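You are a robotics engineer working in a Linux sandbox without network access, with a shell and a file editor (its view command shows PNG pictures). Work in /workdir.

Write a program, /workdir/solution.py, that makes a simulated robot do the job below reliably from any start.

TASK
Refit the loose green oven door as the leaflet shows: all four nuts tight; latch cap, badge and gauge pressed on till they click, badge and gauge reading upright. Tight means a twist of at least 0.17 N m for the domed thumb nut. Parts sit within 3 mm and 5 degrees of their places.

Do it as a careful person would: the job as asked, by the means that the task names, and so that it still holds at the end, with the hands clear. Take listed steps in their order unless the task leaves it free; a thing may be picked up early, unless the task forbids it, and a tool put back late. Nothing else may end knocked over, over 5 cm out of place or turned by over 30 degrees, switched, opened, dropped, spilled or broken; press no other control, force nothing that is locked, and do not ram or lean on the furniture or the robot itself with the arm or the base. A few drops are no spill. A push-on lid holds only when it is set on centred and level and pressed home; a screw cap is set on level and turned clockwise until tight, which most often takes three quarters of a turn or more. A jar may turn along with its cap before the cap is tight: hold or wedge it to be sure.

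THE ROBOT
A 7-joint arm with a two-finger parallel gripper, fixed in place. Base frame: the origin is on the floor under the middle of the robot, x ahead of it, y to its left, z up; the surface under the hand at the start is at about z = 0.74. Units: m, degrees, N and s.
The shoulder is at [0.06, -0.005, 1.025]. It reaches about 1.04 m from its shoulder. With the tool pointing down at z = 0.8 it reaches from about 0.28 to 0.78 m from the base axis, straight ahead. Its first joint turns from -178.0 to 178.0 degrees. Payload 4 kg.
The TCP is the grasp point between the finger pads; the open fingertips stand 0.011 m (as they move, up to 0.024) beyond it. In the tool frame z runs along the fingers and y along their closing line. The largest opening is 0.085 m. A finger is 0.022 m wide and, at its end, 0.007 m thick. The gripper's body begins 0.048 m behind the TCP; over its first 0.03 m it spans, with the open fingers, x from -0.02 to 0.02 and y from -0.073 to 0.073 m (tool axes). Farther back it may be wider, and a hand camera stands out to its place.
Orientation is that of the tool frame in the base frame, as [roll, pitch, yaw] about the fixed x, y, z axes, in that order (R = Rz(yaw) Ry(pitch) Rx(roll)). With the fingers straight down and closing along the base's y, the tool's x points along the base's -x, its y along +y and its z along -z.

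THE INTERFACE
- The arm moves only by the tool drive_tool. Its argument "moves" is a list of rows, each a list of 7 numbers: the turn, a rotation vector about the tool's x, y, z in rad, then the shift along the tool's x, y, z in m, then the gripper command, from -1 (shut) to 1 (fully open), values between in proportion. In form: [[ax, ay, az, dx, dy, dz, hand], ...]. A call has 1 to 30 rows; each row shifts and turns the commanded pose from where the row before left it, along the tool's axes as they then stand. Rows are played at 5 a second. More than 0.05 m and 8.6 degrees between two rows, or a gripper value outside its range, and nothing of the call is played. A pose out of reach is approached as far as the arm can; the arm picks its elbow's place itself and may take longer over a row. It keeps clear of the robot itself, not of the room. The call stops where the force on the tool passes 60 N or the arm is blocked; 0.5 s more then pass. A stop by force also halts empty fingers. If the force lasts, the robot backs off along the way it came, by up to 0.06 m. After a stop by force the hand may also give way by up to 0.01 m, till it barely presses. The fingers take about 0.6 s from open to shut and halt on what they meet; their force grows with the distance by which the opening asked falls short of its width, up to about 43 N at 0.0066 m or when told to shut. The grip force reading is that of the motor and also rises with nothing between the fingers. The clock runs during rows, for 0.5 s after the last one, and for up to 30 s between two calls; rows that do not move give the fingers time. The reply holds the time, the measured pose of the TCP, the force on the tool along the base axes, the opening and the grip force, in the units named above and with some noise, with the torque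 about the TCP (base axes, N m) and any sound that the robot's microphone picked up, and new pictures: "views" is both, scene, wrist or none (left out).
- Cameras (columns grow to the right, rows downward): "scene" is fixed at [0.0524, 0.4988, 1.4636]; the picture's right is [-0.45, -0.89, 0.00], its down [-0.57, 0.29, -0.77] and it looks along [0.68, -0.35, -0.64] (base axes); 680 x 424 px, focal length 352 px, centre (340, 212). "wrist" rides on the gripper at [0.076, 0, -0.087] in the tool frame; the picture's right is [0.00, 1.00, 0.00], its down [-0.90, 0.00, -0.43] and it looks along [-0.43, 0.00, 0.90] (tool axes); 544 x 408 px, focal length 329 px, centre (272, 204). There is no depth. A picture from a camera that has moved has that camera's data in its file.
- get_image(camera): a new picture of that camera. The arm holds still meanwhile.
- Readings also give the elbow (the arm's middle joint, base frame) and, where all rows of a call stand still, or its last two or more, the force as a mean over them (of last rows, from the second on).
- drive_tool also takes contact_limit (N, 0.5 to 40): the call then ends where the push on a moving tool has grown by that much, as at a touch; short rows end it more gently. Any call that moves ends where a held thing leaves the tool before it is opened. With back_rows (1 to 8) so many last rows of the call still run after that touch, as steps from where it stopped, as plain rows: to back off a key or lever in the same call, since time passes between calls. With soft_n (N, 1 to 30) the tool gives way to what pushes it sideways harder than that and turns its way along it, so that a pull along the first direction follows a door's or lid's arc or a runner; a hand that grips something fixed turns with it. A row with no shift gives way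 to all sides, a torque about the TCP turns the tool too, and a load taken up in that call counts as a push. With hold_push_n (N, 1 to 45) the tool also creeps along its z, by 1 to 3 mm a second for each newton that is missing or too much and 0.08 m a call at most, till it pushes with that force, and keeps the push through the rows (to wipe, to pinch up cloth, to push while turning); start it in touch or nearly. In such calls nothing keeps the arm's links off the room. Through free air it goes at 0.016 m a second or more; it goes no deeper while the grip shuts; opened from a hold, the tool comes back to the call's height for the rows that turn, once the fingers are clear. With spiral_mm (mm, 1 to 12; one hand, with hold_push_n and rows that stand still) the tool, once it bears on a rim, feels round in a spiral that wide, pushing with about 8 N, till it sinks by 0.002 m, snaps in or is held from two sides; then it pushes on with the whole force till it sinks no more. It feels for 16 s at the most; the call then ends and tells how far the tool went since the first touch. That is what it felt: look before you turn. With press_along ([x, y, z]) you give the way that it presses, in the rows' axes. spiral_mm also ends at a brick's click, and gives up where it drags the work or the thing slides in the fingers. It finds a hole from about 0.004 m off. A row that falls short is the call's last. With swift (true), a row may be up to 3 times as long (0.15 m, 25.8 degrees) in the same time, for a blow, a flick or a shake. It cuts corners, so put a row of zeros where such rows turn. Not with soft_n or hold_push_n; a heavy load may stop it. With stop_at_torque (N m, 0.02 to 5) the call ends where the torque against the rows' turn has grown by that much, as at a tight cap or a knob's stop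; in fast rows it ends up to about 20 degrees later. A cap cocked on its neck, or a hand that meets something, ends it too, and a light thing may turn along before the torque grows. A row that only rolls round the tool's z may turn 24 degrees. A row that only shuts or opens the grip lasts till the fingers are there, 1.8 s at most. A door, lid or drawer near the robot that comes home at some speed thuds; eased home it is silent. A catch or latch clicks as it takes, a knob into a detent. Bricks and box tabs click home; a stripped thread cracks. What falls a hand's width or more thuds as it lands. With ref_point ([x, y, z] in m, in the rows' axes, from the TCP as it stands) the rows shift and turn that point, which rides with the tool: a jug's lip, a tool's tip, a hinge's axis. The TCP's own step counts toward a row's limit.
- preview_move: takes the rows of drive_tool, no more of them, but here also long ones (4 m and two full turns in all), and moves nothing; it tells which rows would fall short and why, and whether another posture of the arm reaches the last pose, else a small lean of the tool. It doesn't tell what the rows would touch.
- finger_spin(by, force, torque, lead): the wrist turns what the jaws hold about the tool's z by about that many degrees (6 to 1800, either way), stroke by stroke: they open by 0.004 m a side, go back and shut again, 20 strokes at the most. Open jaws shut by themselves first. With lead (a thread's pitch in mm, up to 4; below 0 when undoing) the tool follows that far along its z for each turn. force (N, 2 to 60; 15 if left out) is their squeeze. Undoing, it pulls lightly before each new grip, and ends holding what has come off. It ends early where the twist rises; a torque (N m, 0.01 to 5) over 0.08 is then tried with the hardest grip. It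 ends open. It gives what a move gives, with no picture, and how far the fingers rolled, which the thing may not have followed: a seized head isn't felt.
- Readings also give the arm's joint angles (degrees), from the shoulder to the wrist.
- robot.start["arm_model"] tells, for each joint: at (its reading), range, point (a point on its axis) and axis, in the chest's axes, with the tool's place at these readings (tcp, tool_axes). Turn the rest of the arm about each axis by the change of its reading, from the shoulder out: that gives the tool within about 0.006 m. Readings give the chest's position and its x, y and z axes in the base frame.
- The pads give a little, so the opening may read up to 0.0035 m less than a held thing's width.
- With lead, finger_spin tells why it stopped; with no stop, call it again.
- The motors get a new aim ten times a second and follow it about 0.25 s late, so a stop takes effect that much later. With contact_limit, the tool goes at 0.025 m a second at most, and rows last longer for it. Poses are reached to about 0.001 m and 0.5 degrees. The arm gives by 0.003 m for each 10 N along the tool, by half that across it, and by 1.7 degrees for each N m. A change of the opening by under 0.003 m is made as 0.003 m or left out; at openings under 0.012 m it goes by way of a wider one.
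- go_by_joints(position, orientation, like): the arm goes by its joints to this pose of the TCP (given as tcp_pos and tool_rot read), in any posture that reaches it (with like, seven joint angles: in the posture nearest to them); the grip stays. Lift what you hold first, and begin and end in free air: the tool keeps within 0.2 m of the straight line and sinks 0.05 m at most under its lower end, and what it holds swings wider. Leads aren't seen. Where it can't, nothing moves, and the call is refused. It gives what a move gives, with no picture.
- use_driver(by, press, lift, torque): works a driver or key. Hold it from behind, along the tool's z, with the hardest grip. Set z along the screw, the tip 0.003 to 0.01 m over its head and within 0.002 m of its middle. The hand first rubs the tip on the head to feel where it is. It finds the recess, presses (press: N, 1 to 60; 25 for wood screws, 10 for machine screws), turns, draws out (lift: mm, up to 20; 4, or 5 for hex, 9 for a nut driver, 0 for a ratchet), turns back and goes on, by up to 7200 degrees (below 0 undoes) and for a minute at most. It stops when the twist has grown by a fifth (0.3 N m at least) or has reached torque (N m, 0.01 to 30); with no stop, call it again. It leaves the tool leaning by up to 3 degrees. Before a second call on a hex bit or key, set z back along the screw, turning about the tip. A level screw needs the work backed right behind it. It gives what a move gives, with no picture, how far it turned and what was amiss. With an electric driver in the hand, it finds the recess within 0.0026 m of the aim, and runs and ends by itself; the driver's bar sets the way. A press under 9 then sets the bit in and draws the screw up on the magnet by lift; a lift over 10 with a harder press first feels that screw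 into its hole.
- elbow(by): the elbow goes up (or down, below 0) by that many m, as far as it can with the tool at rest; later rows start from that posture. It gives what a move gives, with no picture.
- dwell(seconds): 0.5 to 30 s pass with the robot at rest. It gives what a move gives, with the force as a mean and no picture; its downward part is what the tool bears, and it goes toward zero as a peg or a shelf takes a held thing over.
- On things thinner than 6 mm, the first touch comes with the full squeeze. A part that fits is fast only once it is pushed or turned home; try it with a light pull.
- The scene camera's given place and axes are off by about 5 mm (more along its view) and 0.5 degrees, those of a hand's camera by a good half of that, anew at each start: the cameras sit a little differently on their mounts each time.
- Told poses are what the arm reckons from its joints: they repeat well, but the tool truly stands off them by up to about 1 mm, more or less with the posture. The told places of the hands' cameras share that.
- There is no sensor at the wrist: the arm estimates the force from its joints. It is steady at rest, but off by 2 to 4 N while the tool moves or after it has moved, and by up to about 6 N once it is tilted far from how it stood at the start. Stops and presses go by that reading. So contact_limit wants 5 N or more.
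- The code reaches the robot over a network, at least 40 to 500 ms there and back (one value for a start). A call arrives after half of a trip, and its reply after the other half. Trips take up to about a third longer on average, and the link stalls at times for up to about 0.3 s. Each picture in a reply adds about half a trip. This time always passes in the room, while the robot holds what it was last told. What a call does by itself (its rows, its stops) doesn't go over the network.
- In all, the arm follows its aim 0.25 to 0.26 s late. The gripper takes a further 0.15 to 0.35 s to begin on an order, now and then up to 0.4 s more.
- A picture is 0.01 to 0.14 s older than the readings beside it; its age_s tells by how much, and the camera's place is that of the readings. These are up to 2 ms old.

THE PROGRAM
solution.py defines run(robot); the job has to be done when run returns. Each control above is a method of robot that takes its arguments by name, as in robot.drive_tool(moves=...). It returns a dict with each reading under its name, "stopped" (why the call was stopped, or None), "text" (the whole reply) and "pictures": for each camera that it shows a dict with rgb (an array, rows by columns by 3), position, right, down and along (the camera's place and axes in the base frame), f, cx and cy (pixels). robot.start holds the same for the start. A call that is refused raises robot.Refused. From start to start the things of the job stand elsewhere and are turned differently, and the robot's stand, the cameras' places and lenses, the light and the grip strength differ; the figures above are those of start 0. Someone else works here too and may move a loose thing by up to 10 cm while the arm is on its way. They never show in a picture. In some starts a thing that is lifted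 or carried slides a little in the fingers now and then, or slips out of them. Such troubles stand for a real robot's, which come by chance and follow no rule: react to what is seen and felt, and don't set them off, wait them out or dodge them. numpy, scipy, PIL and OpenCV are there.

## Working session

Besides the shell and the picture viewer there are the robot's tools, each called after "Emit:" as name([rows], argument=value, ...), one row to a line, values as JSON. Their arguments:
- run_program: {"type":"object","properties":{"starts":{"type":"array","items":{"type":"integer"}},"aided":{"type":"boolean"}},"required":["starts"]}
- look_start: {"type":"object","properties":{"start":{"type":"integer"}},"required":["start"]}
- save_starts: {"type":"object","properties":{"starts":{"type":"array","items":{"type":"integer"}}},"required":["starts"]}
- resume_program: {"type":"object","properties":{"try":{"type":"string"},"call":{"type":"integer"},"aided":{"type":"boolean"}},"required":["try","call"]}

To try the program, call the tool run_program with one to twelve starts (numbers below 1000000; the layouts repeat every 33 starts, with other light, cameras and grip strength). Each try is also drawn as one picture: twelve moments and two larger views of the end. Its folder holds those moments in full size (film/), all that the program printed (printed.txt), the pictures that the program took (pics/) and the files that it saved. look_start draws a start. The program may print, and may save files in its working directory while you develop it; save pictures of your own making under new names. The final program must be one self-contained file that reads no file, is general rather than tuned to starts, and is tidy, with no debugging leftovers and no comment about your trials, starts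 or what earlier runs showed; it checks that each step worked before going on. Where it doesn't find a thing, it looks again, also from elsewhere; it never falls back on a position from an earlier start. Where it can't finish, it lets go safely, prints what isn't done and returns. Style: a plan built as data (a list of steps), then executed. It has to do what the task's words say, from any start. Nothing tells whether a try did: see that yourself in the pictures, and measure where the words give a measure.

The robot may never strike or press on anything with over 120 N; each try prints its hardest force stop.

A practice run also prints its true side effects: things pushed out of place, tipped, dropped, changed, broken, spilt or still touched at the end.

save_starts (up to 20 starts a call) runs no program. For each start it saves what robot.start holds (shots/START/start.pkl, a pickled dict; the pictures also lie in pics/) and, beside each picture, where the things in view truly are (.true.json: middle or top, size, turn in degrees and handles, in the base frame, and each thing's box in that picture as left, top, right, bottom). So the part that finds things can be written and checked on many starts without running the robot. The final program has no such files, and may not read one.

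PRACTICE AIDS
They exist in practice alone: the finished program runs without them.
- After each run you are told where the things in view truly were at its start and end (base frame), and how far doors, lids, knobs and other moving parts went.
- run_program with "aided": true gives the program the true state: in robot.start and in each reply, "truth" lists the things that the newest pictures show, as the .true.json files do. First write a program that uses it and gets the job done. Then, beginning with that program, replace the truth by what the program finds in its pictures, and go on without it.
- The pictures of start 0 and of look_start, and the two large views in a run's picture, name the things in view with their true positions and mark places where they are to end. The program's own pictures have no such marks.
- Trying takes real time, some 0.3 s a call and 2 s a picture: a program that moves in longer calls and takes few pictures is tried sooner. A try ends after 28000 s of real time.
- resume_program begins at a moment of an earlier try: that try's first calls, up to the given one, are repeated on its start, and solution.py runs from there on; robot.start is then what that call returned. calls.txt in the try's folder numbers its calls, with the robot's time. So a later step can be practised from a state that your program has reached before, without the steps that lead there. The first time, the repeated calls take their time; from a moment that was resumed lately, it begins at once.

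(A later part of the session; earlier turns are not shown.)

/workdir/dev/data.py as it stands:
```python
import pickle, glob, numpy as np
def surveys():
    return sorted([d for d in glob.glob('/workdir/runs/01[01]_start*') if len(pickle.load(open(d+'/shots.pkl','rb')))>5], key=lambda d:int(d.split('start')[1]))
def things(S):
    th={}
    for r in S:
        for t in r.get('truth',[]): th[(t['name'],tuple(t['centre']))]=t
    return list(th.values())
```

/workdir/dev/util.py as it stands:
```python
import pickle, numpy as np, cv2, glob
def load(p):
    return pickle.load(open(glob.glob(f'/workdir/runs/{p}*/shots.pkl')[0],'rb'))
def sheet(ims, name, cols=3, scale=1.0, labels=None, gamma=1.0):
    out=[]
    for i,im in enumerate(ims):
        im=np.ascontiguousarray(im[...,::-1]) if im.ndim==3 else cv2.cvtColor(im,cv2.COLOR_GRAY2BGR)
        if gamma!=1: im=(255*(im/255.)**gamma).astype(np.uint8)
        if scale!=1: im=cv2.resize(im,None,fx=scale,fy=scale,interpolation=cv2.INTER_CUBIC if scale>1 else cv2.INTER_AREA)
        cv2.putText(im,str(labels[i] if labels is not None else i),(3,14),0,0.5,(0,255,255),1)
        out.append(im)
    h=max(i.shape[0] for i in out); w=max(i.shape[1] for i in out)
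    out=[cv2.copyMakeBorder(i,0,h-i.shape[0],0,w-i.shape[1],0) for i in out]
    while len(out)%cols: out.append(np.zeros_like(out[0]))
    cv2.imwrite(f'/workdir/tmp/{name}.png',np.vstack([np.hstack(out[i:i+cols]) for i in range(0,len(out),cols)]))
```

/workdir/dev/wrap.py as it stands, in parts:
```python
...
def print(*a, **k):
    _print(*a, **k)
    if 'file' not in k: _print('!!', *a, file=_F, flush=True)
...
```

```bash
cd /workdir/runs; for r in 030_start1000 030_start1004 030_start1006 030_start1011; do echo "== $r"; awk '{ if ($2-p>18) print prev " -> " $0 "  gap " $2-p; p=$2; prev=$0}' $r/calls.txt; done; uptime; ps aux --sort=-%cpu | head -5
```

```text
== 030_start1000
63 154.5 s drive_tool -> 64 217.7 s finger_spin  gap 63.2
64 217.7 s finger_spin -> 65 289.9 s finger_spin  gap 72.2
65 289.9 s finger_spin -> 66 328.7 s finger_spin  gap 38.8
90 376.6 s drive_tool -> 91 440.6 s finger_spin  gap 64
91 440.6 s finger_spin -> 92 500.2 s finger_spin  gap 59.6
92 500.2 s finger_spin -> 93 555.1 s finger_spin  gap 54.9
204 797.0 s drive_tool -> 205 859.3 s drive_tool  gap 62.3
210 869.9 s drive_tool -> 211 929.9 s drive_tool  gap 60
214 936.4 s drive_tool -> 215 980.0 s drive_tool  gap 43.6
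== 030_start1004
17 45.1 s drive_tool -> 18 63.4 s drive_tool  gap 18.3
63 169.2 s drive_tool -> 64 232.4 s finger_spin  gap 63.2
64 232.4 s finger_spin -> 65 292.0 s finger_spin  gap 59.6
65 292.0 s finger_spin -> 66 344.9 s finger_spin  gap 52.9
83 382.5 s drive_tool -> 84 446.1 s finger_spin  gap 63.6
84 446.1 s finger_spin -> 85 518.5 s finger_spin  gap 72.4
85 518.5 s finger_spin -> 86 556.3 s finger_spin  gap 37.8
192 800.9 s drive_tool -> 193 864.2 s drive_tool  gap 63.3
198 877.8 s drive_tool -> 199 925.6 s drive_tool  gap 47.8
202 933.0 s drive_tool -> 203 971.1 s drive_tool  gap 38.1
208 993.2 s drive_tool -> 209 1016.8 s finger_spin  gap 23.6
== 030_start1006
63 158.9 s drive_tool -> 64 221.2 s finger_spin  gap 62.3
64 221.2 s finger_spin -> 65 293.1 s finger_spin  gap 71.9
65 293.1 s finger_spin -> 66 331.8 s finger_spin  gap 38.7
93 384.2 s drive_tool -> 94 448.2 s finger_spin  gap 64
94 448.2 s finger_spin -> 95 507.4 s finger_spin  gap 59.2
95 507.4 s finger_spin -> 96 559.6 s finger_spin  gap 52.2
194 762.9 s drive_tool -> 195 825.8 s drive_tool  gap 62.9
199 836.5 s drive_tool -> 200 900.1 s finger_spin  gap 63.6
200 900.1 s finger_spin -> 201 950.2 s drive_tool  gap 50.1
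== 030_start1011
17 42.8 s drive_tool -> 18 61.8 s drive_tool  gap 19
93 265.5 s drive_tool -> 94 328.3 s finger_spin  gap 62.8
94 328.3 s finger_spin -> 95 400.0 s finger_spin  gap 71.7
95 400.0 s finger_spin -> 96 439.5 s finger_spin  gap 39.5
112 476.4 s drive_tool -> 113 540.6 s finger_spin  gap 64.2
113 540.6 s finger_spin -> 114 613.3 s finger_spin  gap 72.7
114 613.3 s finger_spin -> 115 653.9 s finger_spin  gap 40.6
215 860.9 s drive_tool -> 216 923.6 s finger_spin  gap 62.7
216 923.6 s finger_spin -> 217 979.9 s drive_tool  gap 56.3
220 987.9 s drive_tool -> 221 1034.8 s drive_tool  gap 46.9
240 1161.9 s drive_tool -> 241 1191.9 s finger_spin  gap 30
287 1314.5 s drive_tool -> 288 1336.8 s drive_tool  gap 22.3
319 1409.9 s drive_tool -> 320 1433.4 s drive_tool  gap 23.5
 19:28:46 up 20:27,  0 users,  load average: 0.01, 0.01, 0.00
USER       PID %CPU %MEM    VSZ   RSS TTY      STAT START   TIME COMMAND
root     10692  0.6  0.0      0     0 ?        I    16:35   1:12 [kdamond.0]
root         1  0.4  0.3  67292 14432 ?        S<Ll Dec27   5:30 /process_api --firecracker-init --addr 0.0.0.0:2024 --max-ws-buffer-size 32768 --block-local-connections --log-vsock-port 5002 --control-vsock-port 5001 --listen-vsock-port 2024 --tcp-readiness-only --auth-required
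root        15  0.0  0.0      0     0 ?        I    Dec27   0:08 [rcu_preempt]
```

```bash
cd /workdir/runs; for r in 025_*; do echo -n "$r: "; grep -E "^==|^real" $r/log.txt | awk '{printf "%s ", $NF} END {print ""}'; done; echo; grep finger_spin 025_start301/log.txt | cut -c1-420; echo; for r in 030_*; do echo "$r $(stat -c %y $r/pics | cut -c12-19) $(stat -c %y $r/printed.txt | cut -c12-19)"; done
```

```text
025_start301: 140 244 397 1200 2063 2135 2211 2342 2416 2488 2559 3966 5144 5371 5668 
025_start302: 162 274 381 1196 2041 2132 2215 2348 2473 2610 2700 4108 5422 5702 5967 
025_start304: 142 248 330 1077 1995 2087 2166 2346 2410 2579 2648 4280 5428 5902 6064 
025_start306: 143 252 339 1141 1980 2118 2188 2316 2379 2544 2761 4305 5608 6584 8281 
025_start307: 154 256 437 1149 2000 2140 2216 2359 2464 2532 2627 3999 5255 5387 5667 
025_start308: 106 203 418 1176 1980 2051 2124 2247 2374 2441 2577 4043 5277 5522 5876 
025_start309: 145 302 400 1185 2025 2128 2199 2395 2507 2582 2720 4053 5166 5288 5552 
025_start310: 156 390 470 1263 2110 2202 2283 2460 2717 2799 2887 4315 5510 5836 6632 
025_start315: 156 336 613 1448 2380 2445 2560 2691 2762 2835 2915 4329 5460 5616 7398 
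025_start316: 115 211 345 1194 2192 2435 2515 2655 2722 2800 2880 4201 5349 5609 5850 
025_start319: 149 252 385 1164 1979 2062 2146 2323 2441 2505 2586 3961 5186 5325 5436 
025_start329: 153 355 526 1300 2191 2271 2412 2619 2823 2897 2990 4500 5787 5967 6301 

  #61 222s ['screw_down'] finger_spin{'by': 1800, 'force': 15, 'torque': 0.25, 'lead': 1.0} uvz [135.7, 75.8, 75.3] F [-2, 0, 1] w 36.0 J [5, 58, 46, 68, -41, 68, -165]  {'fingers rolled': 910.0, 'strokes': 6}
  #62 294s ['screw_down'] finger_spin{'by': 1800, 'force': 15, 'torque': 0.25, 'lead': 1.0} uvz [135.1, 75.4, 73.2] F [0, 0, 0] w 36.0 J [4, 58, 44, 68, -38, 67, -157]  {'fingers rolled': 890.0, 'strokes': 6}
  #63 343s ['screw_down'] finger_spin{'by': 1800, 'force': 15, 'torque': 0.25, 'lead': 1.0} uvz [135.3, 75.8, 73.3] F [0, 0, 3] w 36.0 J [-13, 53, 5, 66, -3, 60, -10] the twist at the wrist rose to the torque asked for {'fingers rolled': 360.0, 'strokes': 5}
  #78 433s ['screw_down'] finger_spin{'by': 1800, 'force': 15, 'torque': 0.25, 'lead': 1.0} uvz [135.4, -74.6, 76.3] F [1, 2, 0] w 36.0 J [14, 49, 58, 102, -49, 58, -168]  {'fingers rolled': 930.0, 'strokes': 6}
  #79 492s ['screw_down'] finger_spin{'by': 1800, 'force': 15, 'torque': 0.25, 'lead': 1.0} uvz [134.8, -74.4, 74.0] F [0, -1, 0] w 36.0 J [15, 50, 59, 101, -50, 59, -168]  {'fingers rolled': 720.0, 'strokes': 5}
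  #80 546s ['screw_down'] finger_spin{'by': 1800, 'force': 15, 'torque': 0.25, 'lead': 1.0} uvz [135.1, -74.4, 72.7] F [-1, -1, 1] w 36.8 J [7, 44, 43, 101, -37, 50, -112] the twist at the wrist rose to the torque asked for {'fingers rolled': 502.0, 'strokes': 5}
  #170 801s ['screw_down'] finger_spin{'by': 1800, 'force': 15, 'torque': 0.25, 'lead': 1.0} uvz [-171.1, 26.0, 101.6] F [0, 1, 1] w 36.0 J [37, 50, 43, 80, -36, 64, -164]  {'fingers rolled': 910.0, 'strokes': 6}
  #171 873s ['screw_down'] finger_spin{'by': 1800, 'force': 15, 'torque': 0.25, 'lead': 1.0} uvz [-171.6, 26.7, 99.7] F [-1, 0, 1] w 36.0 J [38, 50, 44, 81, -36, 63, -164]  {'fingers rolled': 900.0, 'strokes': 6}
  #172 913s ['screw_down'] finger_spin{'by': 1800, 'force': 15, 'torque': 0.25, 'lead': 1.0} uvz [-171.5, 25.6, 99.1] F [0, 0, 1] w 36.8 J [32, 47, 30, 81, -25, 58, -117] the twist at the wrist rose to the torque asked for {'fingers rolled': 322.0, 'strokes': 4}
  #188 1007s ['screw_down'] finger_spin{'by': 1800, 'force': 15, 'torque': 0.25, 'lead': 1.0} uvz [-71.1, 26.0, 100.5] F [0, 0, 2] w 36.0 J [30, 50, 48, 84, -40, 64, -170]  {'fingers rolled': 920.0, 'strokes': 6}
  #189 1066s ['screw_down'] finger_spin{'by': 1800, 'force': 15, 'torque': 0.25, 'lead': 1.0} uvz [-71.5, 25.9, 98.8] F [0, 1, 1] w 36.0 J [31, 50, 49, 85, -40, 63, -170]  {'fingers rolled': 720.0, 'strokes': 5}
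  #190 1119s ['screw_down'] finger_spin{'by': 1800, 'force': 15, 'torque': 0.25, 'lead': 1.0} uvz [-71.5, 25.3, 96.2] F [-2, 0, 2] w 36.8 J [22, 45, 31, 85, -26, 57, -107] the twist at the wrist rose to the torque asked for {'fingers rolled': 502.0, 'strokes': 5}

030_start1000 17:59:44 19:05:35
030_start1001 18:07:39 19:16:21
030_start1002 18:10:02 19:15:02
030_start1003 18:16:20 19:19:18
030_start1004 18:03:07 19:08:52
030_start1005 18:05:25 19:06:38
030_start1006 17:56:55 19:07:59
030_start1007 18:08:27 19:13:23
030_start1008 18:02:20 19:07:33
030_start1009 18:06:08 19:10:50
030_start1010 18:06:07 19:11:25
030_start1011 19:09:54 19:15:34
```

View /workdir/runs/030_start1009/film.png

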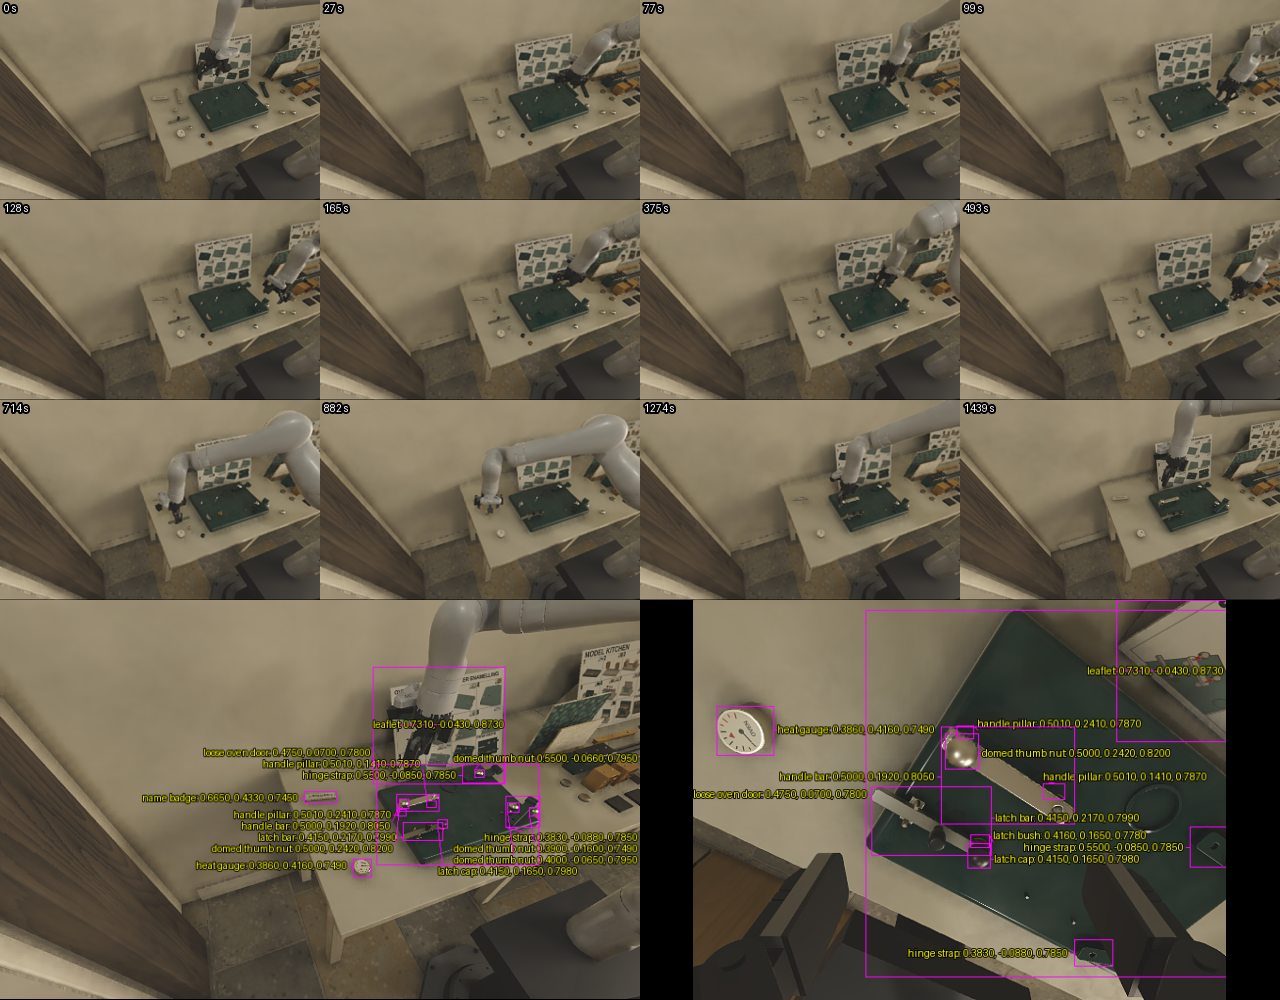

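```bash
cd /workdir/runs/030_start1009; ls pics | grep png | tr '\n' ' '; echo; sed -n 40,130p calls.txt | tr '\n' ';'; echo; cd ../030_start1003; ls pics | grep png | tr '\n' ' '; ls film; sed -n 1,60p /workdir/dev/tourlib.py; grep -n "def " /workdir/dev/lib.py
```

```text
000_scene.png 000_wrist.png 003_wrist.png 004_wrist.png 005_wrist.png 008_wrist.png 010_wrist.png 012_wrist.png 013_wrist.png 015_wrist.png 017_wrist.png 020_wrist.png 022_wrist.png 024_wrist.png 026_wrist.png 031_wrist.png 038_wrist.png 039_wrist.png 041_wrist.png 046_wrist.png 053_wrist.png 055_wrist.png 058_wrist.png 063_wrist.png 065_wrist.png 067_wrist.png 068_wrist.png 070_wrist.png 072_wrist.png 073_wrist.png 074_wrist.png 077_wrist.png 079_wrist.png 081_wrist.png 082_wrist.png 083_wrist.png 084_wrist.png 086_wrist.png 088_wrist.png 090_wrist.png 093_wrist.png 094_wrist.png 096_wrist.png 097_wrist.png 098_wrist.png 108_wrist.png 121_wrist.png 122_wrist.png 123_wrist.png 124_wrist.png 135_wrist.png 137_wrist.png 138_wrist.png 139_wrist.png 142_wrist.png 143_wrist.png 144_wrist.png 153_wrist.png 166_wrist.png 167_wrist.png 171_wrist.png 176_wrist.png 177_wrist.png 179_wrist.png 184_wrist.png 190_wrist.png 192_wrist.png 194_wrist.png 202_wrist.png 213_wrist.png 214_wrist.png 218_wrist.png 224_wrist.png 225_wrist.png 226_wrist.png 230_wrist.png 233_wrist.png 235_wrist.png 236_wrist.png 237_wrist.png 238_wrist.png 240_wrist.png 241_wrist.png 254_wrist.png 255_wrist.png 256_wrist.png 257_wrist.png 260_wrist.png 261_wrist.png 265_wrist.png 270_wrist.png 271_wrist.png 272_wrist.png 276_wrist.png 283_wrist.png 284_wrist.png 285_wrist.png 286_wrist.png 287_wrist.png 295_wrist.png 
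40 104.2 s elbow;41 106.0 s drive_tool;42 108.3 s preview_move;43 109.8 s drive_tool;44 111.3 s drive_tool;45 113.4 s drive_tool;46 114.2 s drive_tool;47 117.0 s drive_tool;48 118.3 s elbow;49 121.5 s drive_tool;50 124.8 s drive_tool;51 128.1 s drive_tool;52 135.4 s drive_tool;53 138.1 s drive_tool;54 140.8 s drive_tool;55 146.6 s drive_tool;56 148.4 s elbow;57 151.2 s drive_tool;58 153.4 s elbow;59 155.2 s drive_tool;60 157.1 s drive_tool;61 159.2 s drive_tool;62 161.9 s drive_tool;63 164.6 s drive_tool;64 167.5 s drive_tool;65 168.9 s elbow;66 171.0 s drive_tool;67 172.0 s elbow;68 173.8 s drive_tool;69 175.5 s elbow;70 177.3 s drive_tool;71 205.0 s drive_tool;72 208.3 s drive_tool;73 211.6 s drive_tool;74 214.8 s drive_tool;75 220.6 s drive_tool;76 222.4 s drive_tool;77 224.8 s drive_tool;78 226.6 s drive_tool;79 227.8 s drive_tool;80 230.8 s drive_tool;81 232.2 s drive_tool;82 235.1 s drive_tool;83 236.2 s drive_tool;84 237.8 s drive_tool;85 239.2 s drive_tool;86 301.9 s finger_spin;87 374.9 s finger_spin;88 413.9 s finger_spin;89 415.1 s drive_tool;90 416.7 s drive_tool;91 418.5 s elbow;92 421.1 s drive_tool;93 424.4 s drive_tool;94 427.7 s drive_tool;95 431.0 s drive_tool;96 433.3 s elbow;97 437.7 s drive_tool;98 439.6 s drive_tool;99 442.1 s drive_tool;100 443.8 s drive_tool;101 444.1 s preview_move;102 446.8 s drive_tool;103 447.8 s drive_tool;104 449.2 s drive_tool;105 452.2 s drive_tool;106 453.2 s elbow;107 455.9 s drive_tool;108 458.6 s drive_tool;109 467.5 s drive_tool;110 468.7 s elbow;111 471.9 s drive_tool;112 475.2 s drive_tool;113 478.5 s drive_tool;114 483.9 s drive_tool;115 485.3 s drive_tool;116 487.7 s drive_tool;117 488.9 s drive_tool;118 490.1 s drive_tool;119 493.2 s drive_tool;120 494.4 s drive_tool;121 498.6 s drive_tool;122 499.7 s drive_tool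;123 501.3 s drive_tool;124 502.8 s drive_tool;125 566.5 s finger_spin;126 626.3 s finger_spin;127 677.7 s finger_spin;128 678.9 s drive_tool;129 680.5 s drive_tool;130 682.4 s elbow;
000_scene.png 000_wrist.png 003_wrist.png 004_wrist.png 005_wrist.png 007_wrist.png 009_wrist.png 011_wrist.png 012_wrist.png 015_wrist.png 018_wrist.png 021_wrist.png 022_wrist.png 025_wrist.png 028_wrist.png 041_wrist.png 042_wrist.png 045_wrist.png 046_wrist.png 048_wrist.png 049_wrist.png 051_wrist.png 052_wrist.png 053_wrist.png 056_wrist.png 057_wrist.png 059_wrist.png 060_wrist.png 063_wrist.png 064_wrist.png 065_wrist.png 066_wrist.png 068_wrist.png 069_wrist.png 070_wrist.png 073_wrist.png 074_wrist.png 075_wrist.png 076_wrist.png 079_wrist.png 080_wrist.png 081_wrist.png 082_wrist.png 084_wrist.png 085_wrist.png 086_wrist.png 089_wrist.png 091_wrist.png 096_wrist.png 101_wrist.png 103_wrist.png 105_wrist.png 106_wrist.png 107_wrist.png 109_wrist.png 110_wrist.png 115_wrist.png 120_wrist.png 122_wrist.png 123_wrist.png 124_wrist.png 125_wrist.png 126_wrist.png 127_wrist.png 130_wrist.png 137_wrist.png 141_wrist.png 142_wrist.png 143_wrist.png 145_wrist.png 148_wrist.png 149_wrist.png 150_wrist.png 161_wrist.png 174_wrist.png 175_wrist.png 182_wrist.png 195_wrist.png 197_wrist.png 201_wrist.png 206_wrist.png 207_wrist.png 208_wrist.png 213_wrist.png 218_wrist.png 219_wrist.png 220_wrist.png 227_wrist.png 238_wrist.png 239_wrist.png 248_wrist.png 249_wrist.png 253_wrist.png 260_wrist.png 261_wrist.png 262_wrist.png 266_wrist.png 271_wrist.png 272_wrist.png 273_wrist.png 277_wrist.png 283_wrist.png 284_wrist.png 285_wrist.png 292_wrist.png 295_wrist.png 296_wrist.png 297_wrist.png 298_wrist.png 299_wrist.png 300_wrist.png 301_wrist.png 310_wrist.png 00_0s.png
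01_28s.png
02_80s.png
03_110s.png
04_158s.png
05_265s.png
06_335s.png
07_543s.png
08_809s.png
09_998s.png
10_1403s.png
11_1533s.png
from lib import *
BY={k.name:k for k in KINDS if not k.fallen}
def tours(run):
    L=load_log(run); out=[]; cur=[]
    for i,e in enumerate(L):
        if e.get('where')==['travel'] and 'wrist' in (e['reply'].get('pictures') or {}): cur.append(i)
    return L,cur
6:def tool_of(r): return screw(r['tcp_pos'], Rot.from_euler('xyz', r['tool_rot'], degrees=True).as_rotvec())
7:def view_of(r,mount=np.eye(4)): return View(r['pictures']['wrist'],mount,tool_of(r),r['grip_width'])
9:def true_pose(t): return pose((*t['centre'][:2],t['foot_top_z'][0]),t['yaw'])
10:def overlay(v,items,box=None,scale=3,pad=15,gamma=0.85,mask=False):
21:def load_log(d):
23:def log_view(e,mount=None):
```

View /workdir/runs/030_start1003/film.png

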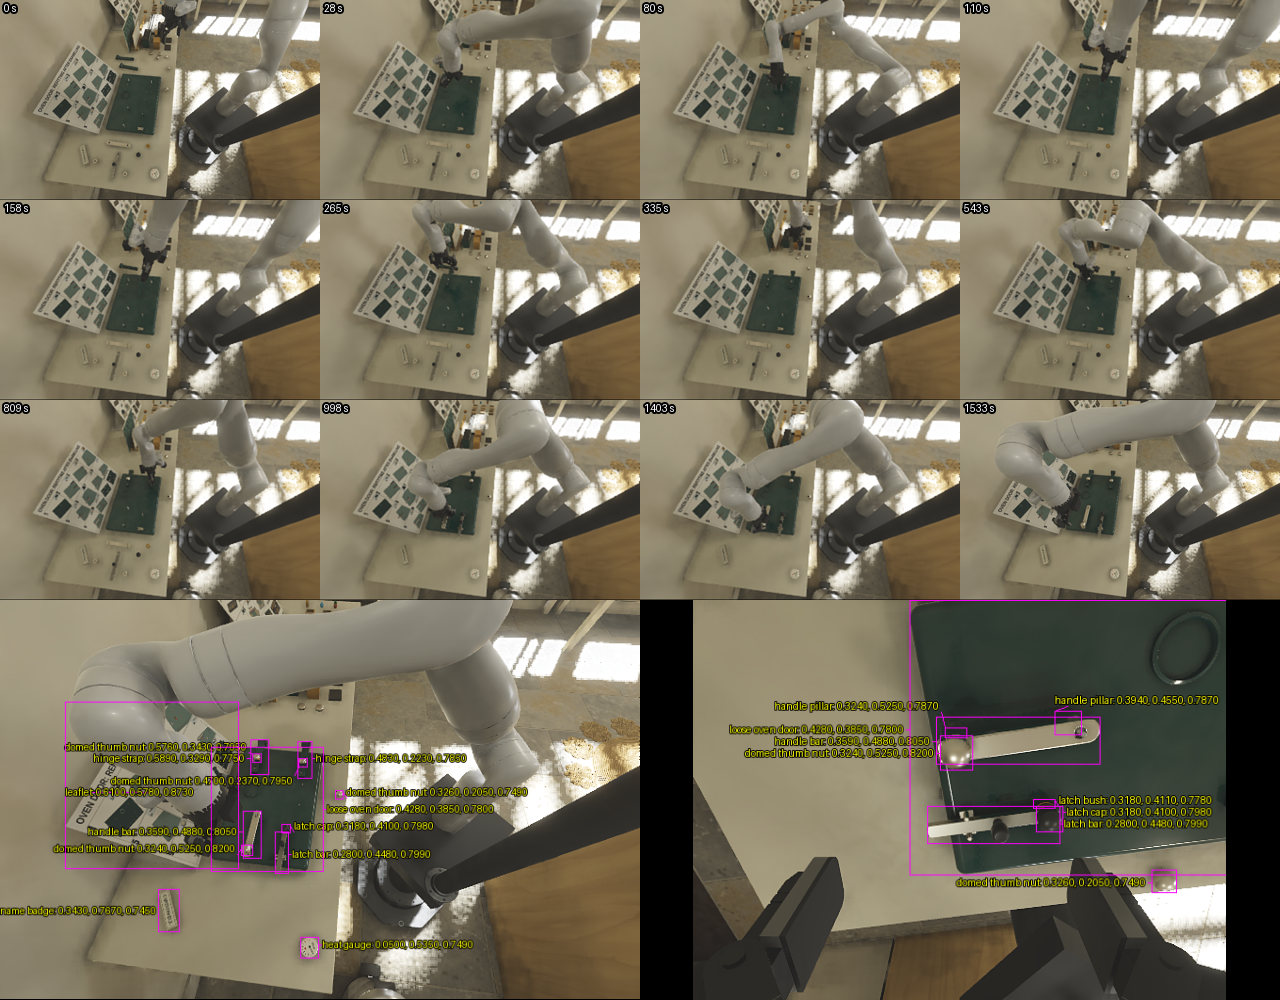

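```bash
cd /workdir/dev; cat > /tmp/pics.py <<'E'
import sys,cv2,glob,numpy as np
run=sys.argv[1]; cols=int(sys.argv[2]); sc=float(sys.argv[3]); ids=[int(a) for a in sys.argv[4:]]
ims=[]
for i in ids:
    im=cv2.imread(f'/workdir/runs/{run}/pics/{i:03d}_wrist.png'); im=(255*(im/255.)**0.75).astype(np.uint8)
    im=cv2.resize(im,None,fx=sc,fy=sc,interpolation=cv2.INTER_AREA if sc<1 else cv2.INTER_CUBIC)
    cv2.putText(im,str(i),(4,16),0,0.6,(0,255,255),2); ims.append(im)
while len(ims)%cols: ims.append(np.zeros_like(ims[0]))
cv2.imwrite('/workdir/tmp/a.png',np.vstack([np.hstack(ims[k:k+cols]) for k in range(0,len(ims),cols)]))
E
python /tmp/pics.py 030_start1003 4 0.72 25 28 41 42 45 46 48 49 51 52 53 56 57 59 60 63 64 65 66 68; sed -n 18,110p /workdir/runs/030_start1003/calls.txt | awk '{printf "%s:%s:%s ", $1,$2,substr($4,1,2)}'
```

```text
18:62.6:dr 19:64.8:pr 20:66.6:dr 21:69.2:dr 22:71.9:dr 23:73.7:dr 24:74.1:pr 25:79.5:dr 26:81.3:dr 27:82.6:dr 28:84.4:dr 29:87.6:el 30:90.0:dr 31:96.6:dr 32:98.8:el 33:101.0:dr 34:103.9:dr 35:106.9:dr 36:110.5:dr 37:113.8:dr 38:115.9:dr 39:118.0:dr 40:119.5:el 41:121.7:dr 42:124.6:dr 43:127.5:dr 44:130.6:dr 45:132.6:el 46:135.0:dr 47:137.1:dr 48:139.4:dr 49:157.6:dr 50:161.0:dr 51:163.1:dr 52:165.2:dr 53:166.8:el 54:169.1:dr 55:171.8:dr 56:174.5:dr 57:177.4:dr 58:179.4:el 59:181.6:dr 60:183.8:dr 61:186.0:dr 62:217.6:dr 63:221.1:dr 64:224.7:dr 65:228.2:dr 66:236.5:el 67:242.4:dr 68:244.4:el 69:246.2:dr 70:248.7:dr 71:251.3:dr 72:252.9:dr 73:255.1:dr 74:256.6:dr 75:259.4:dr 76:260.8:dr 77:262.5:dr 78:264.8:dr 79:267.7:dr 80:269.9:el 81:273.4:dr 82:277.1:dr 83:280.8:dr 84:291.6:dr 85:294.0:dr 86:296.4:dr 87:299.0:dr 88:300.3:dr 89:304.2:dr 90:305.6:dr 91:308.4:dr 92:310.1:dr 93:311.7:dr 94:313.6:dr 95:317.1:dr 96:319.3:dr 97:322.2:dr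 98:325.1:dr 99:328.0:dr 100:334.9:dr 101:336.8:el 102:338.6:dr 103:340.9:dr 104:343.4:dr 105:345.3:dr 106:346.7:dr 107:349.8:dr 108:351.1:dr 109:352.5:dr 110:354.1:dr 
```

View /workdir/tmp/a.png

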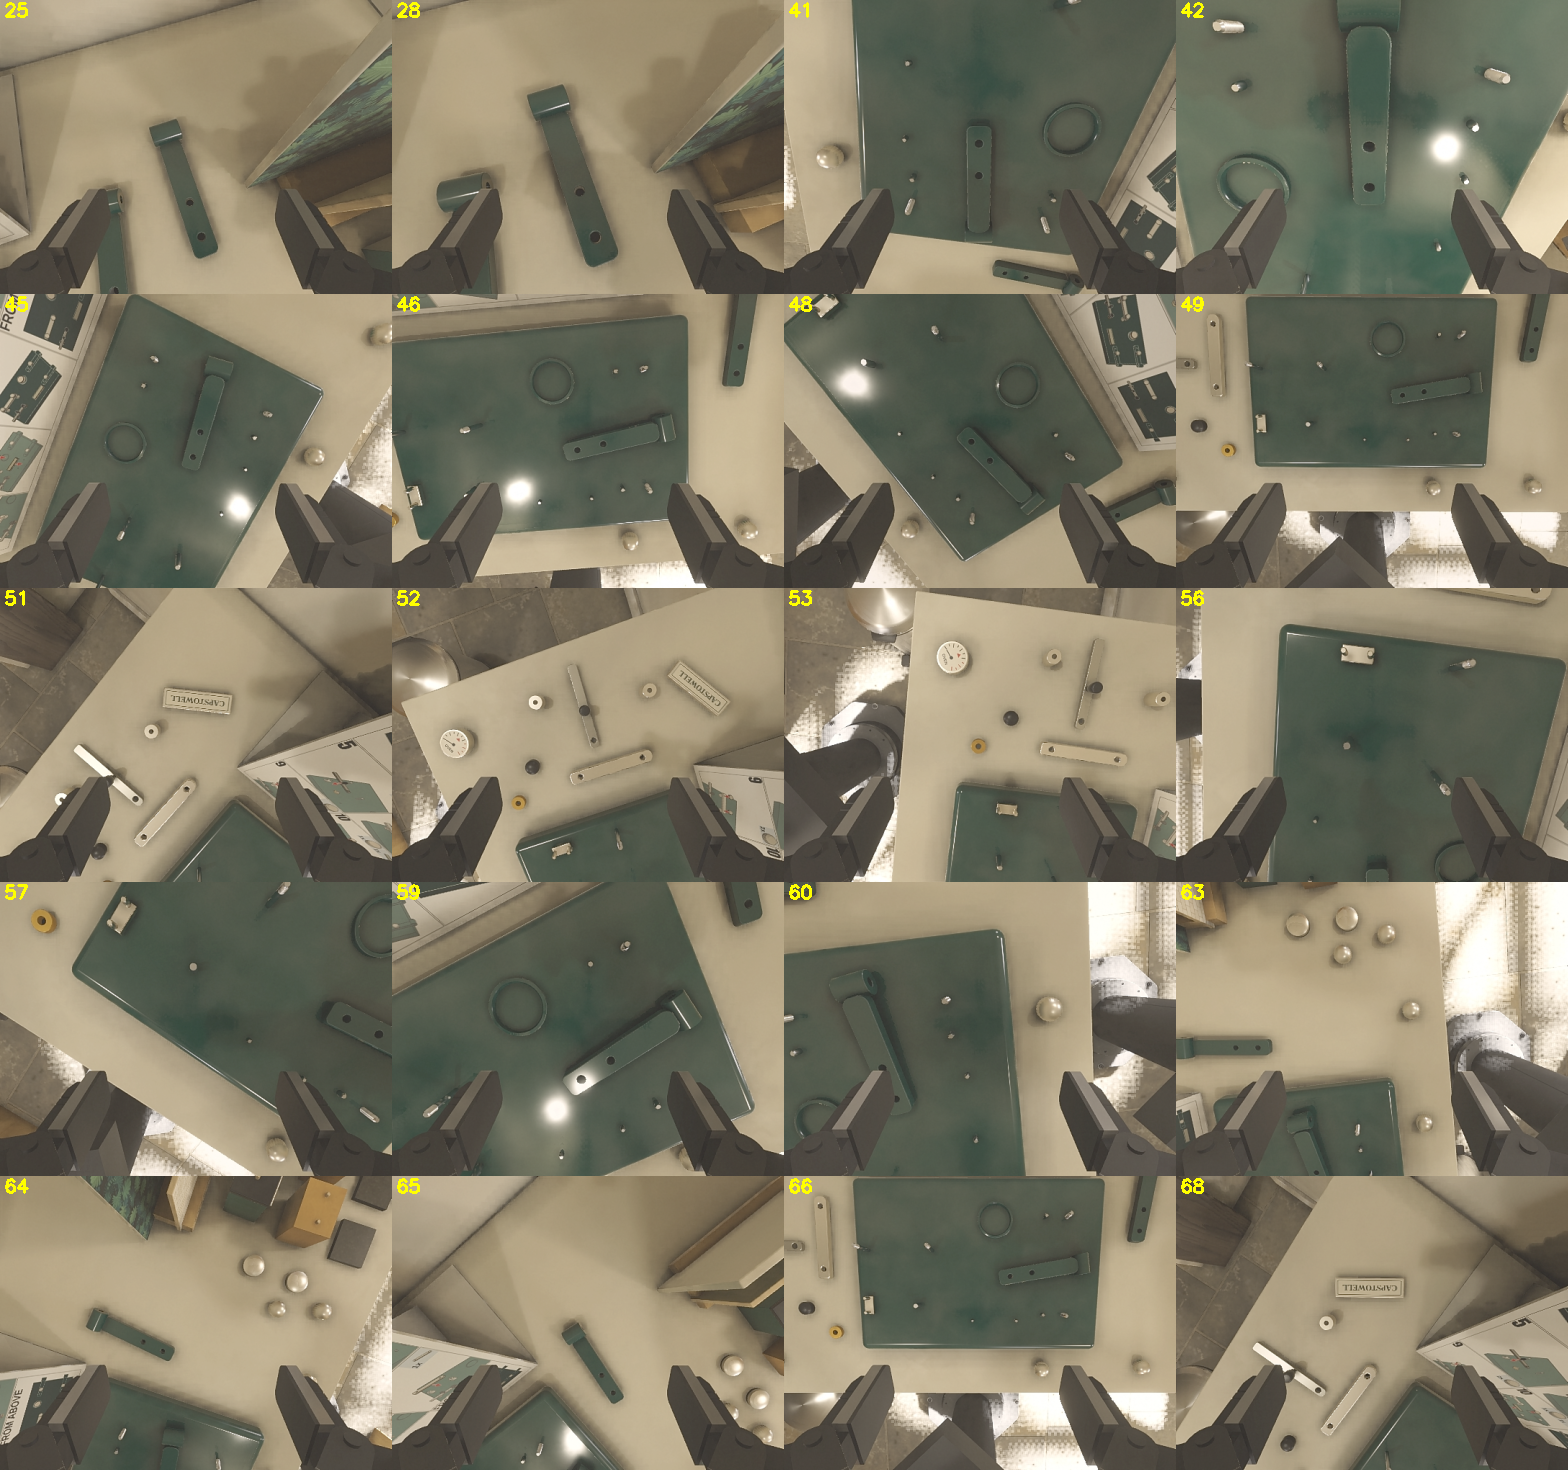

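```bash
cd /workdir/dev; python /tmp/pics.py 030_start1009 4 0.72 46 53 55 58 63 65 74 77 94 96 97 98 108 121 122 123 124 135 137 138 139 142 143 144 153 166 167 171
```

```text
(no output)
```

View /workdir/tmp/a.png

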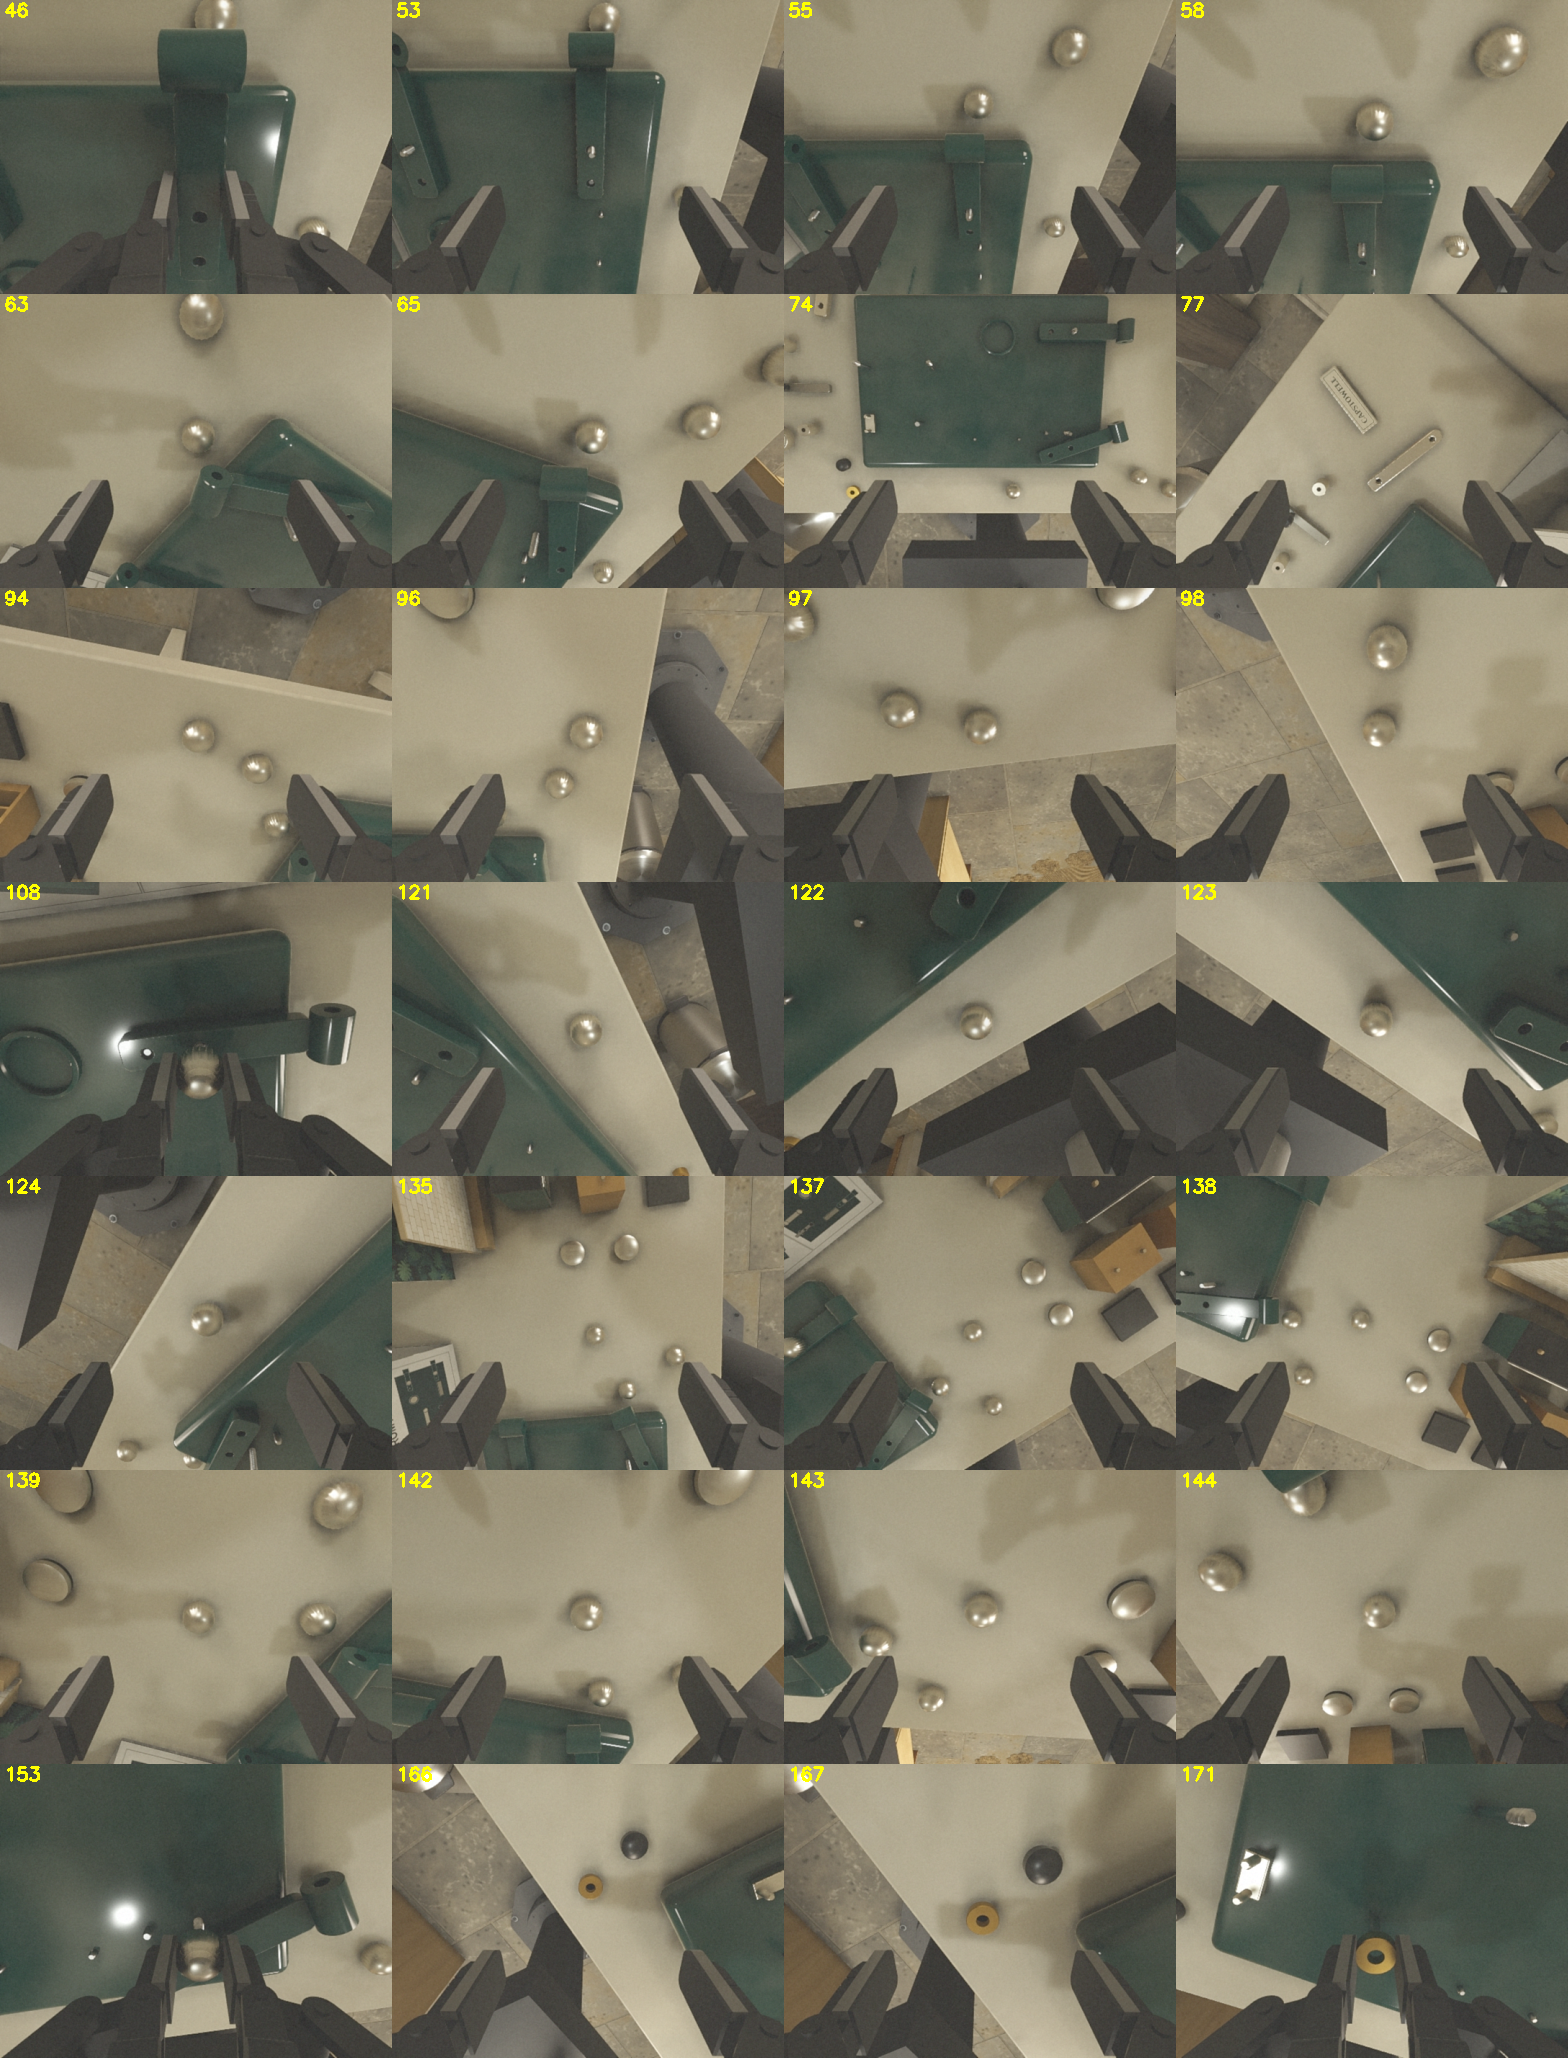

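```bash
cd /workdir; head -34 runs/030_start1003/calls.txt | tr '\n' ';'; cat > solution.py <<'E'
def run(robot):
    r = robot.start
    print({k: r[k] for k in ('t', 'tcp_pos', 'tool_rot', 'force', 'grip_width', 'stopped')})
    robot.get_image(camera='wrist')
    robot.get_image(camera='scene')
E
```

```text
1 8.2 s go_by_joints;2 9.8 s drive_tool;3 13.2 s drive_tool;4 15.4 s drive_tool;5 17.5 s drive_tool;6 19.6 s elbow;7 22.0 s drive_tool;8 25.1 s drive_tool;9 28.2 s drive_tool;10 30.0 s elbow;11 33.3 s drive_tool;12 35.2 s elbow;13 37.4 s drive_tool;14 39.1 s elbow;15 41.1 s drive_tool;16 43.6 s drive_tool;17 59.7 s preview_move;18 62.6 s drive_tool;19 64.8 s preview_move;20 66.6 s drive_tool;21 69.2 s drive_tool;22 71.9 s drive_tool;23 73.7 s drive_tool;24 74.1 s preview_move;25 79.5 s drive_tool;26 81.3 s drive_tool;27 82.6 s drive_tool;28 84.4 s drive_tool;29 87.6 s elbow;30 90.0 s drive_tool;31 96.6 s drive_tool;32 98.8 s elbow;33 101.0 s drive_tool;34 103.9 s drive_tool;
```

Emit:
resume_program(try="030_start1003", call=25, aided=true)

```text
start 1003: the program ran to its end; ended at 80 s after 2 calls; force stops 0; side effects: od strap1 is still touched; picture: runs/031_start1003/film.png
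truly, at the start (base frame, m): hinge strap middle [0.697, 0.274, 0.751], turned 37.0 degrees; hinge strap middle [0.79, 0.249, 0.751], turned 44.0 degrees; handle pillar middle [0.274, 0.73, 0.753], turned -158.0 degrees; handle pillar middle [0.136, 0.644, 0.753], turned 19.0 degrees; handle bar middle [0.279, 0.603, 0.745], turned 43.0 degrees; latch bush middle [0.173, 0.485, 0.744], turned 70.0 degrees; latch bar middle [0.2, 0.668, 0.757], turned -48.0 degrees; domed thumb nut middle [0.608, -0.004, 0.749], turned -175.0 degrees; domed thumb nut middle [0.511, 0.058, 0.749], turned -125.0 degrees; domed thumb nut middle [0.382, 0.181, 0.749], turned -4.0 degrees; domed thumb nut middle [0.639, 0.057, 0.749], turned 12.0 degrees; latch cap middle [0.169, 0.549, 0.747], turned -54.0 degrees; name badge middle [0.343, 0.767, 0.745], turned 169.0 degrees; heat gauge middle [0.05, 0.535, 0.749], turned -22.0 degrees; model hotplate lid middle [0.665, 0.014, 0.746], turned -43.0 degrees; loose oven door middle [0.428, 0.385, 0.78], turned -45.0 degrees
truly, at the end (base frame, m): hinge strap middle [0.697, 0.274, 0.751], turned 38.0 degrees; hinge strap middle [0.495, 0.31, 0.797], turned -36.0 degrees; handle pillar middle [0.274, 0.73, 0.753], turned -158.0 degrees; handle pillar middle [0.136, 0.644, 0.753], turned 19.0 degrees; handle bar middle [0.279, 0.603, 0.745], turned 43.0 degrees; latch bush middle [0.173, 0.485, 0.744], turned 70.0 degrees; latch bar middle [0.2, 0.668, 0.757], turned -48.0 degrees; domed thumb nut middle [0.608, -0.004, 0.749], turned -175.0 degrees; domed thumb nut middle [0.511, 0.058, 0.749], turned -125.0 degrees; domed thumb nut middle [0.382, 0.181, 0.749], turned -4.0 degrees; domed thumb nut middle [0.639, 0.057, 0.749],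 turned 12.0 degrees; latch cap middle [0.169, 0.549, 0.747], turned -54.0 degrees; name badge middle [0.343, 0.767, 0.745], turned 169.0 degrees; heat gauge middle [0.05, 0.535, 0.749], turned -22.0 degrees; loose oven door middle [0.427, 0.385, 0.78], turned -45.0 degrees; leaflet middle [0.61, 0.578, 0.873], turned -46.0 degrees
{'t': 79.5, 'tcp_pos': [0.4695, 0.3283, 0.8148], 'tool_rot': [-179.7, -45.3, 144.1], 'force': [2.6, 3.2, -0.7], 'grip_width': 0.0228, 'stopped': None}
```

Emit:
resume_program(try="030_start1003", call=26, aided=true)

```text
start 1003: the program ran to its end; ended at 82 s after 2 calls; force stops 0; side effects: od strap1 is still touched; picture: runs/032_start1003/film.png
truly, at the start (base frame, m): hinge strap middle [0.697, 0.274, 0.751], turned 37.0 degrees; hinge strap middle [0.79, 0.249, 0.751], turned 44.0 degrees; handle pillar middle [0.274, 0.73, 0.753], turned -158.0 degrees; handle pillar middle [0.136, 0.644, 0.753], turned 19.0 degrees; handle bar middle [0.279, 0.603, 0.745], turned 43.0 degrees; latch bush middle [0.173, 0.485, 0.744], turned 70.0 degrees; latch bar middle [0.2, 0.668, 0.757], turned -48.0 degrees; domed thumb nut middle [0.608, -0.004, 0.749], turned -175.0 degrees; domed thumb nut middle [0.511, 0.058, 0.749], turned -125.0 degrees; domed thumb nut middle [0.382, 0.181, 0.749], turned -4.0 degrees; domed thumb nut middle [0.639, 0.057, 0.749], turned 12.0 degrees; latch cap middle [0.169, 0.549, 0.747], turned -54.0 degrees; name badge middle [0.343, 0.767, 0.745], turned 169.0 degrees; heat gauge middle [0.05, 0.535, 0.749], turned -22.0 degrees; model hotplate lid middle [0.665, 0.014, 0.746], turned -43.0 degrees; loose oven door middle [0.428, 0.385, 0.78], turned -45.0 degrees
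truly, at the end (base frame, m): hinge strap middle [0.697, 0.274, 0.751], turned 38.0 degrees; hinge strap middle [0.495, 0.309, 0.79], turned -36.0 degrees; handle pillar middle [0.274, 0.73, 0.753], turned -158.0 degrees; handle pillar middle [0.136, 0.644, 0.753], turned 19.0 degrees; handle bar middle [0.279, 0.603, 0.745], turned 43.0 degrees; latch bush middle [0.173, 0.485, 0.744], turned 70.0 degrees; latch bar middle [0.2, 0.668, 0.757], turned -48.0 degrees; domed thumb nut middle [0.608, -0.004, 0.749], turned -175.0 degrees; domed thumb nut middle [0.511, 0.058, 0.749], turned -125.0 degrees; domed thumb nut middle [0.382, 0.181, 0.749], turned -4.0 degrees; domed thumb nut middle [0.639, 0.057, 0.749], turned 12.0 degrees; latch cap middle [0.169, 0.549, 0.747], turned -54.0 degrees; name badge middle [0.343, 0.767, 0.745], turned 169.0 degrees; heat gauge middle [0.05, 0.535, 0.749], turned -22.0 degrees; loose oven door middle [0.427, 0.385, 0.78], turned -45.0 degrees; leaflet middle [0.61, 0.578, 0.873], turned -46.0 degrees
{'t': 81.3, 'tcp_pos': [0.4686, 0.3277, 0.8009], 'tool_rot': [-179.9, -44.8, 144.3], 'force': [1.5, 2.9, 0.5], 'grip_width': 0.0228, 'stopped': None}
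```

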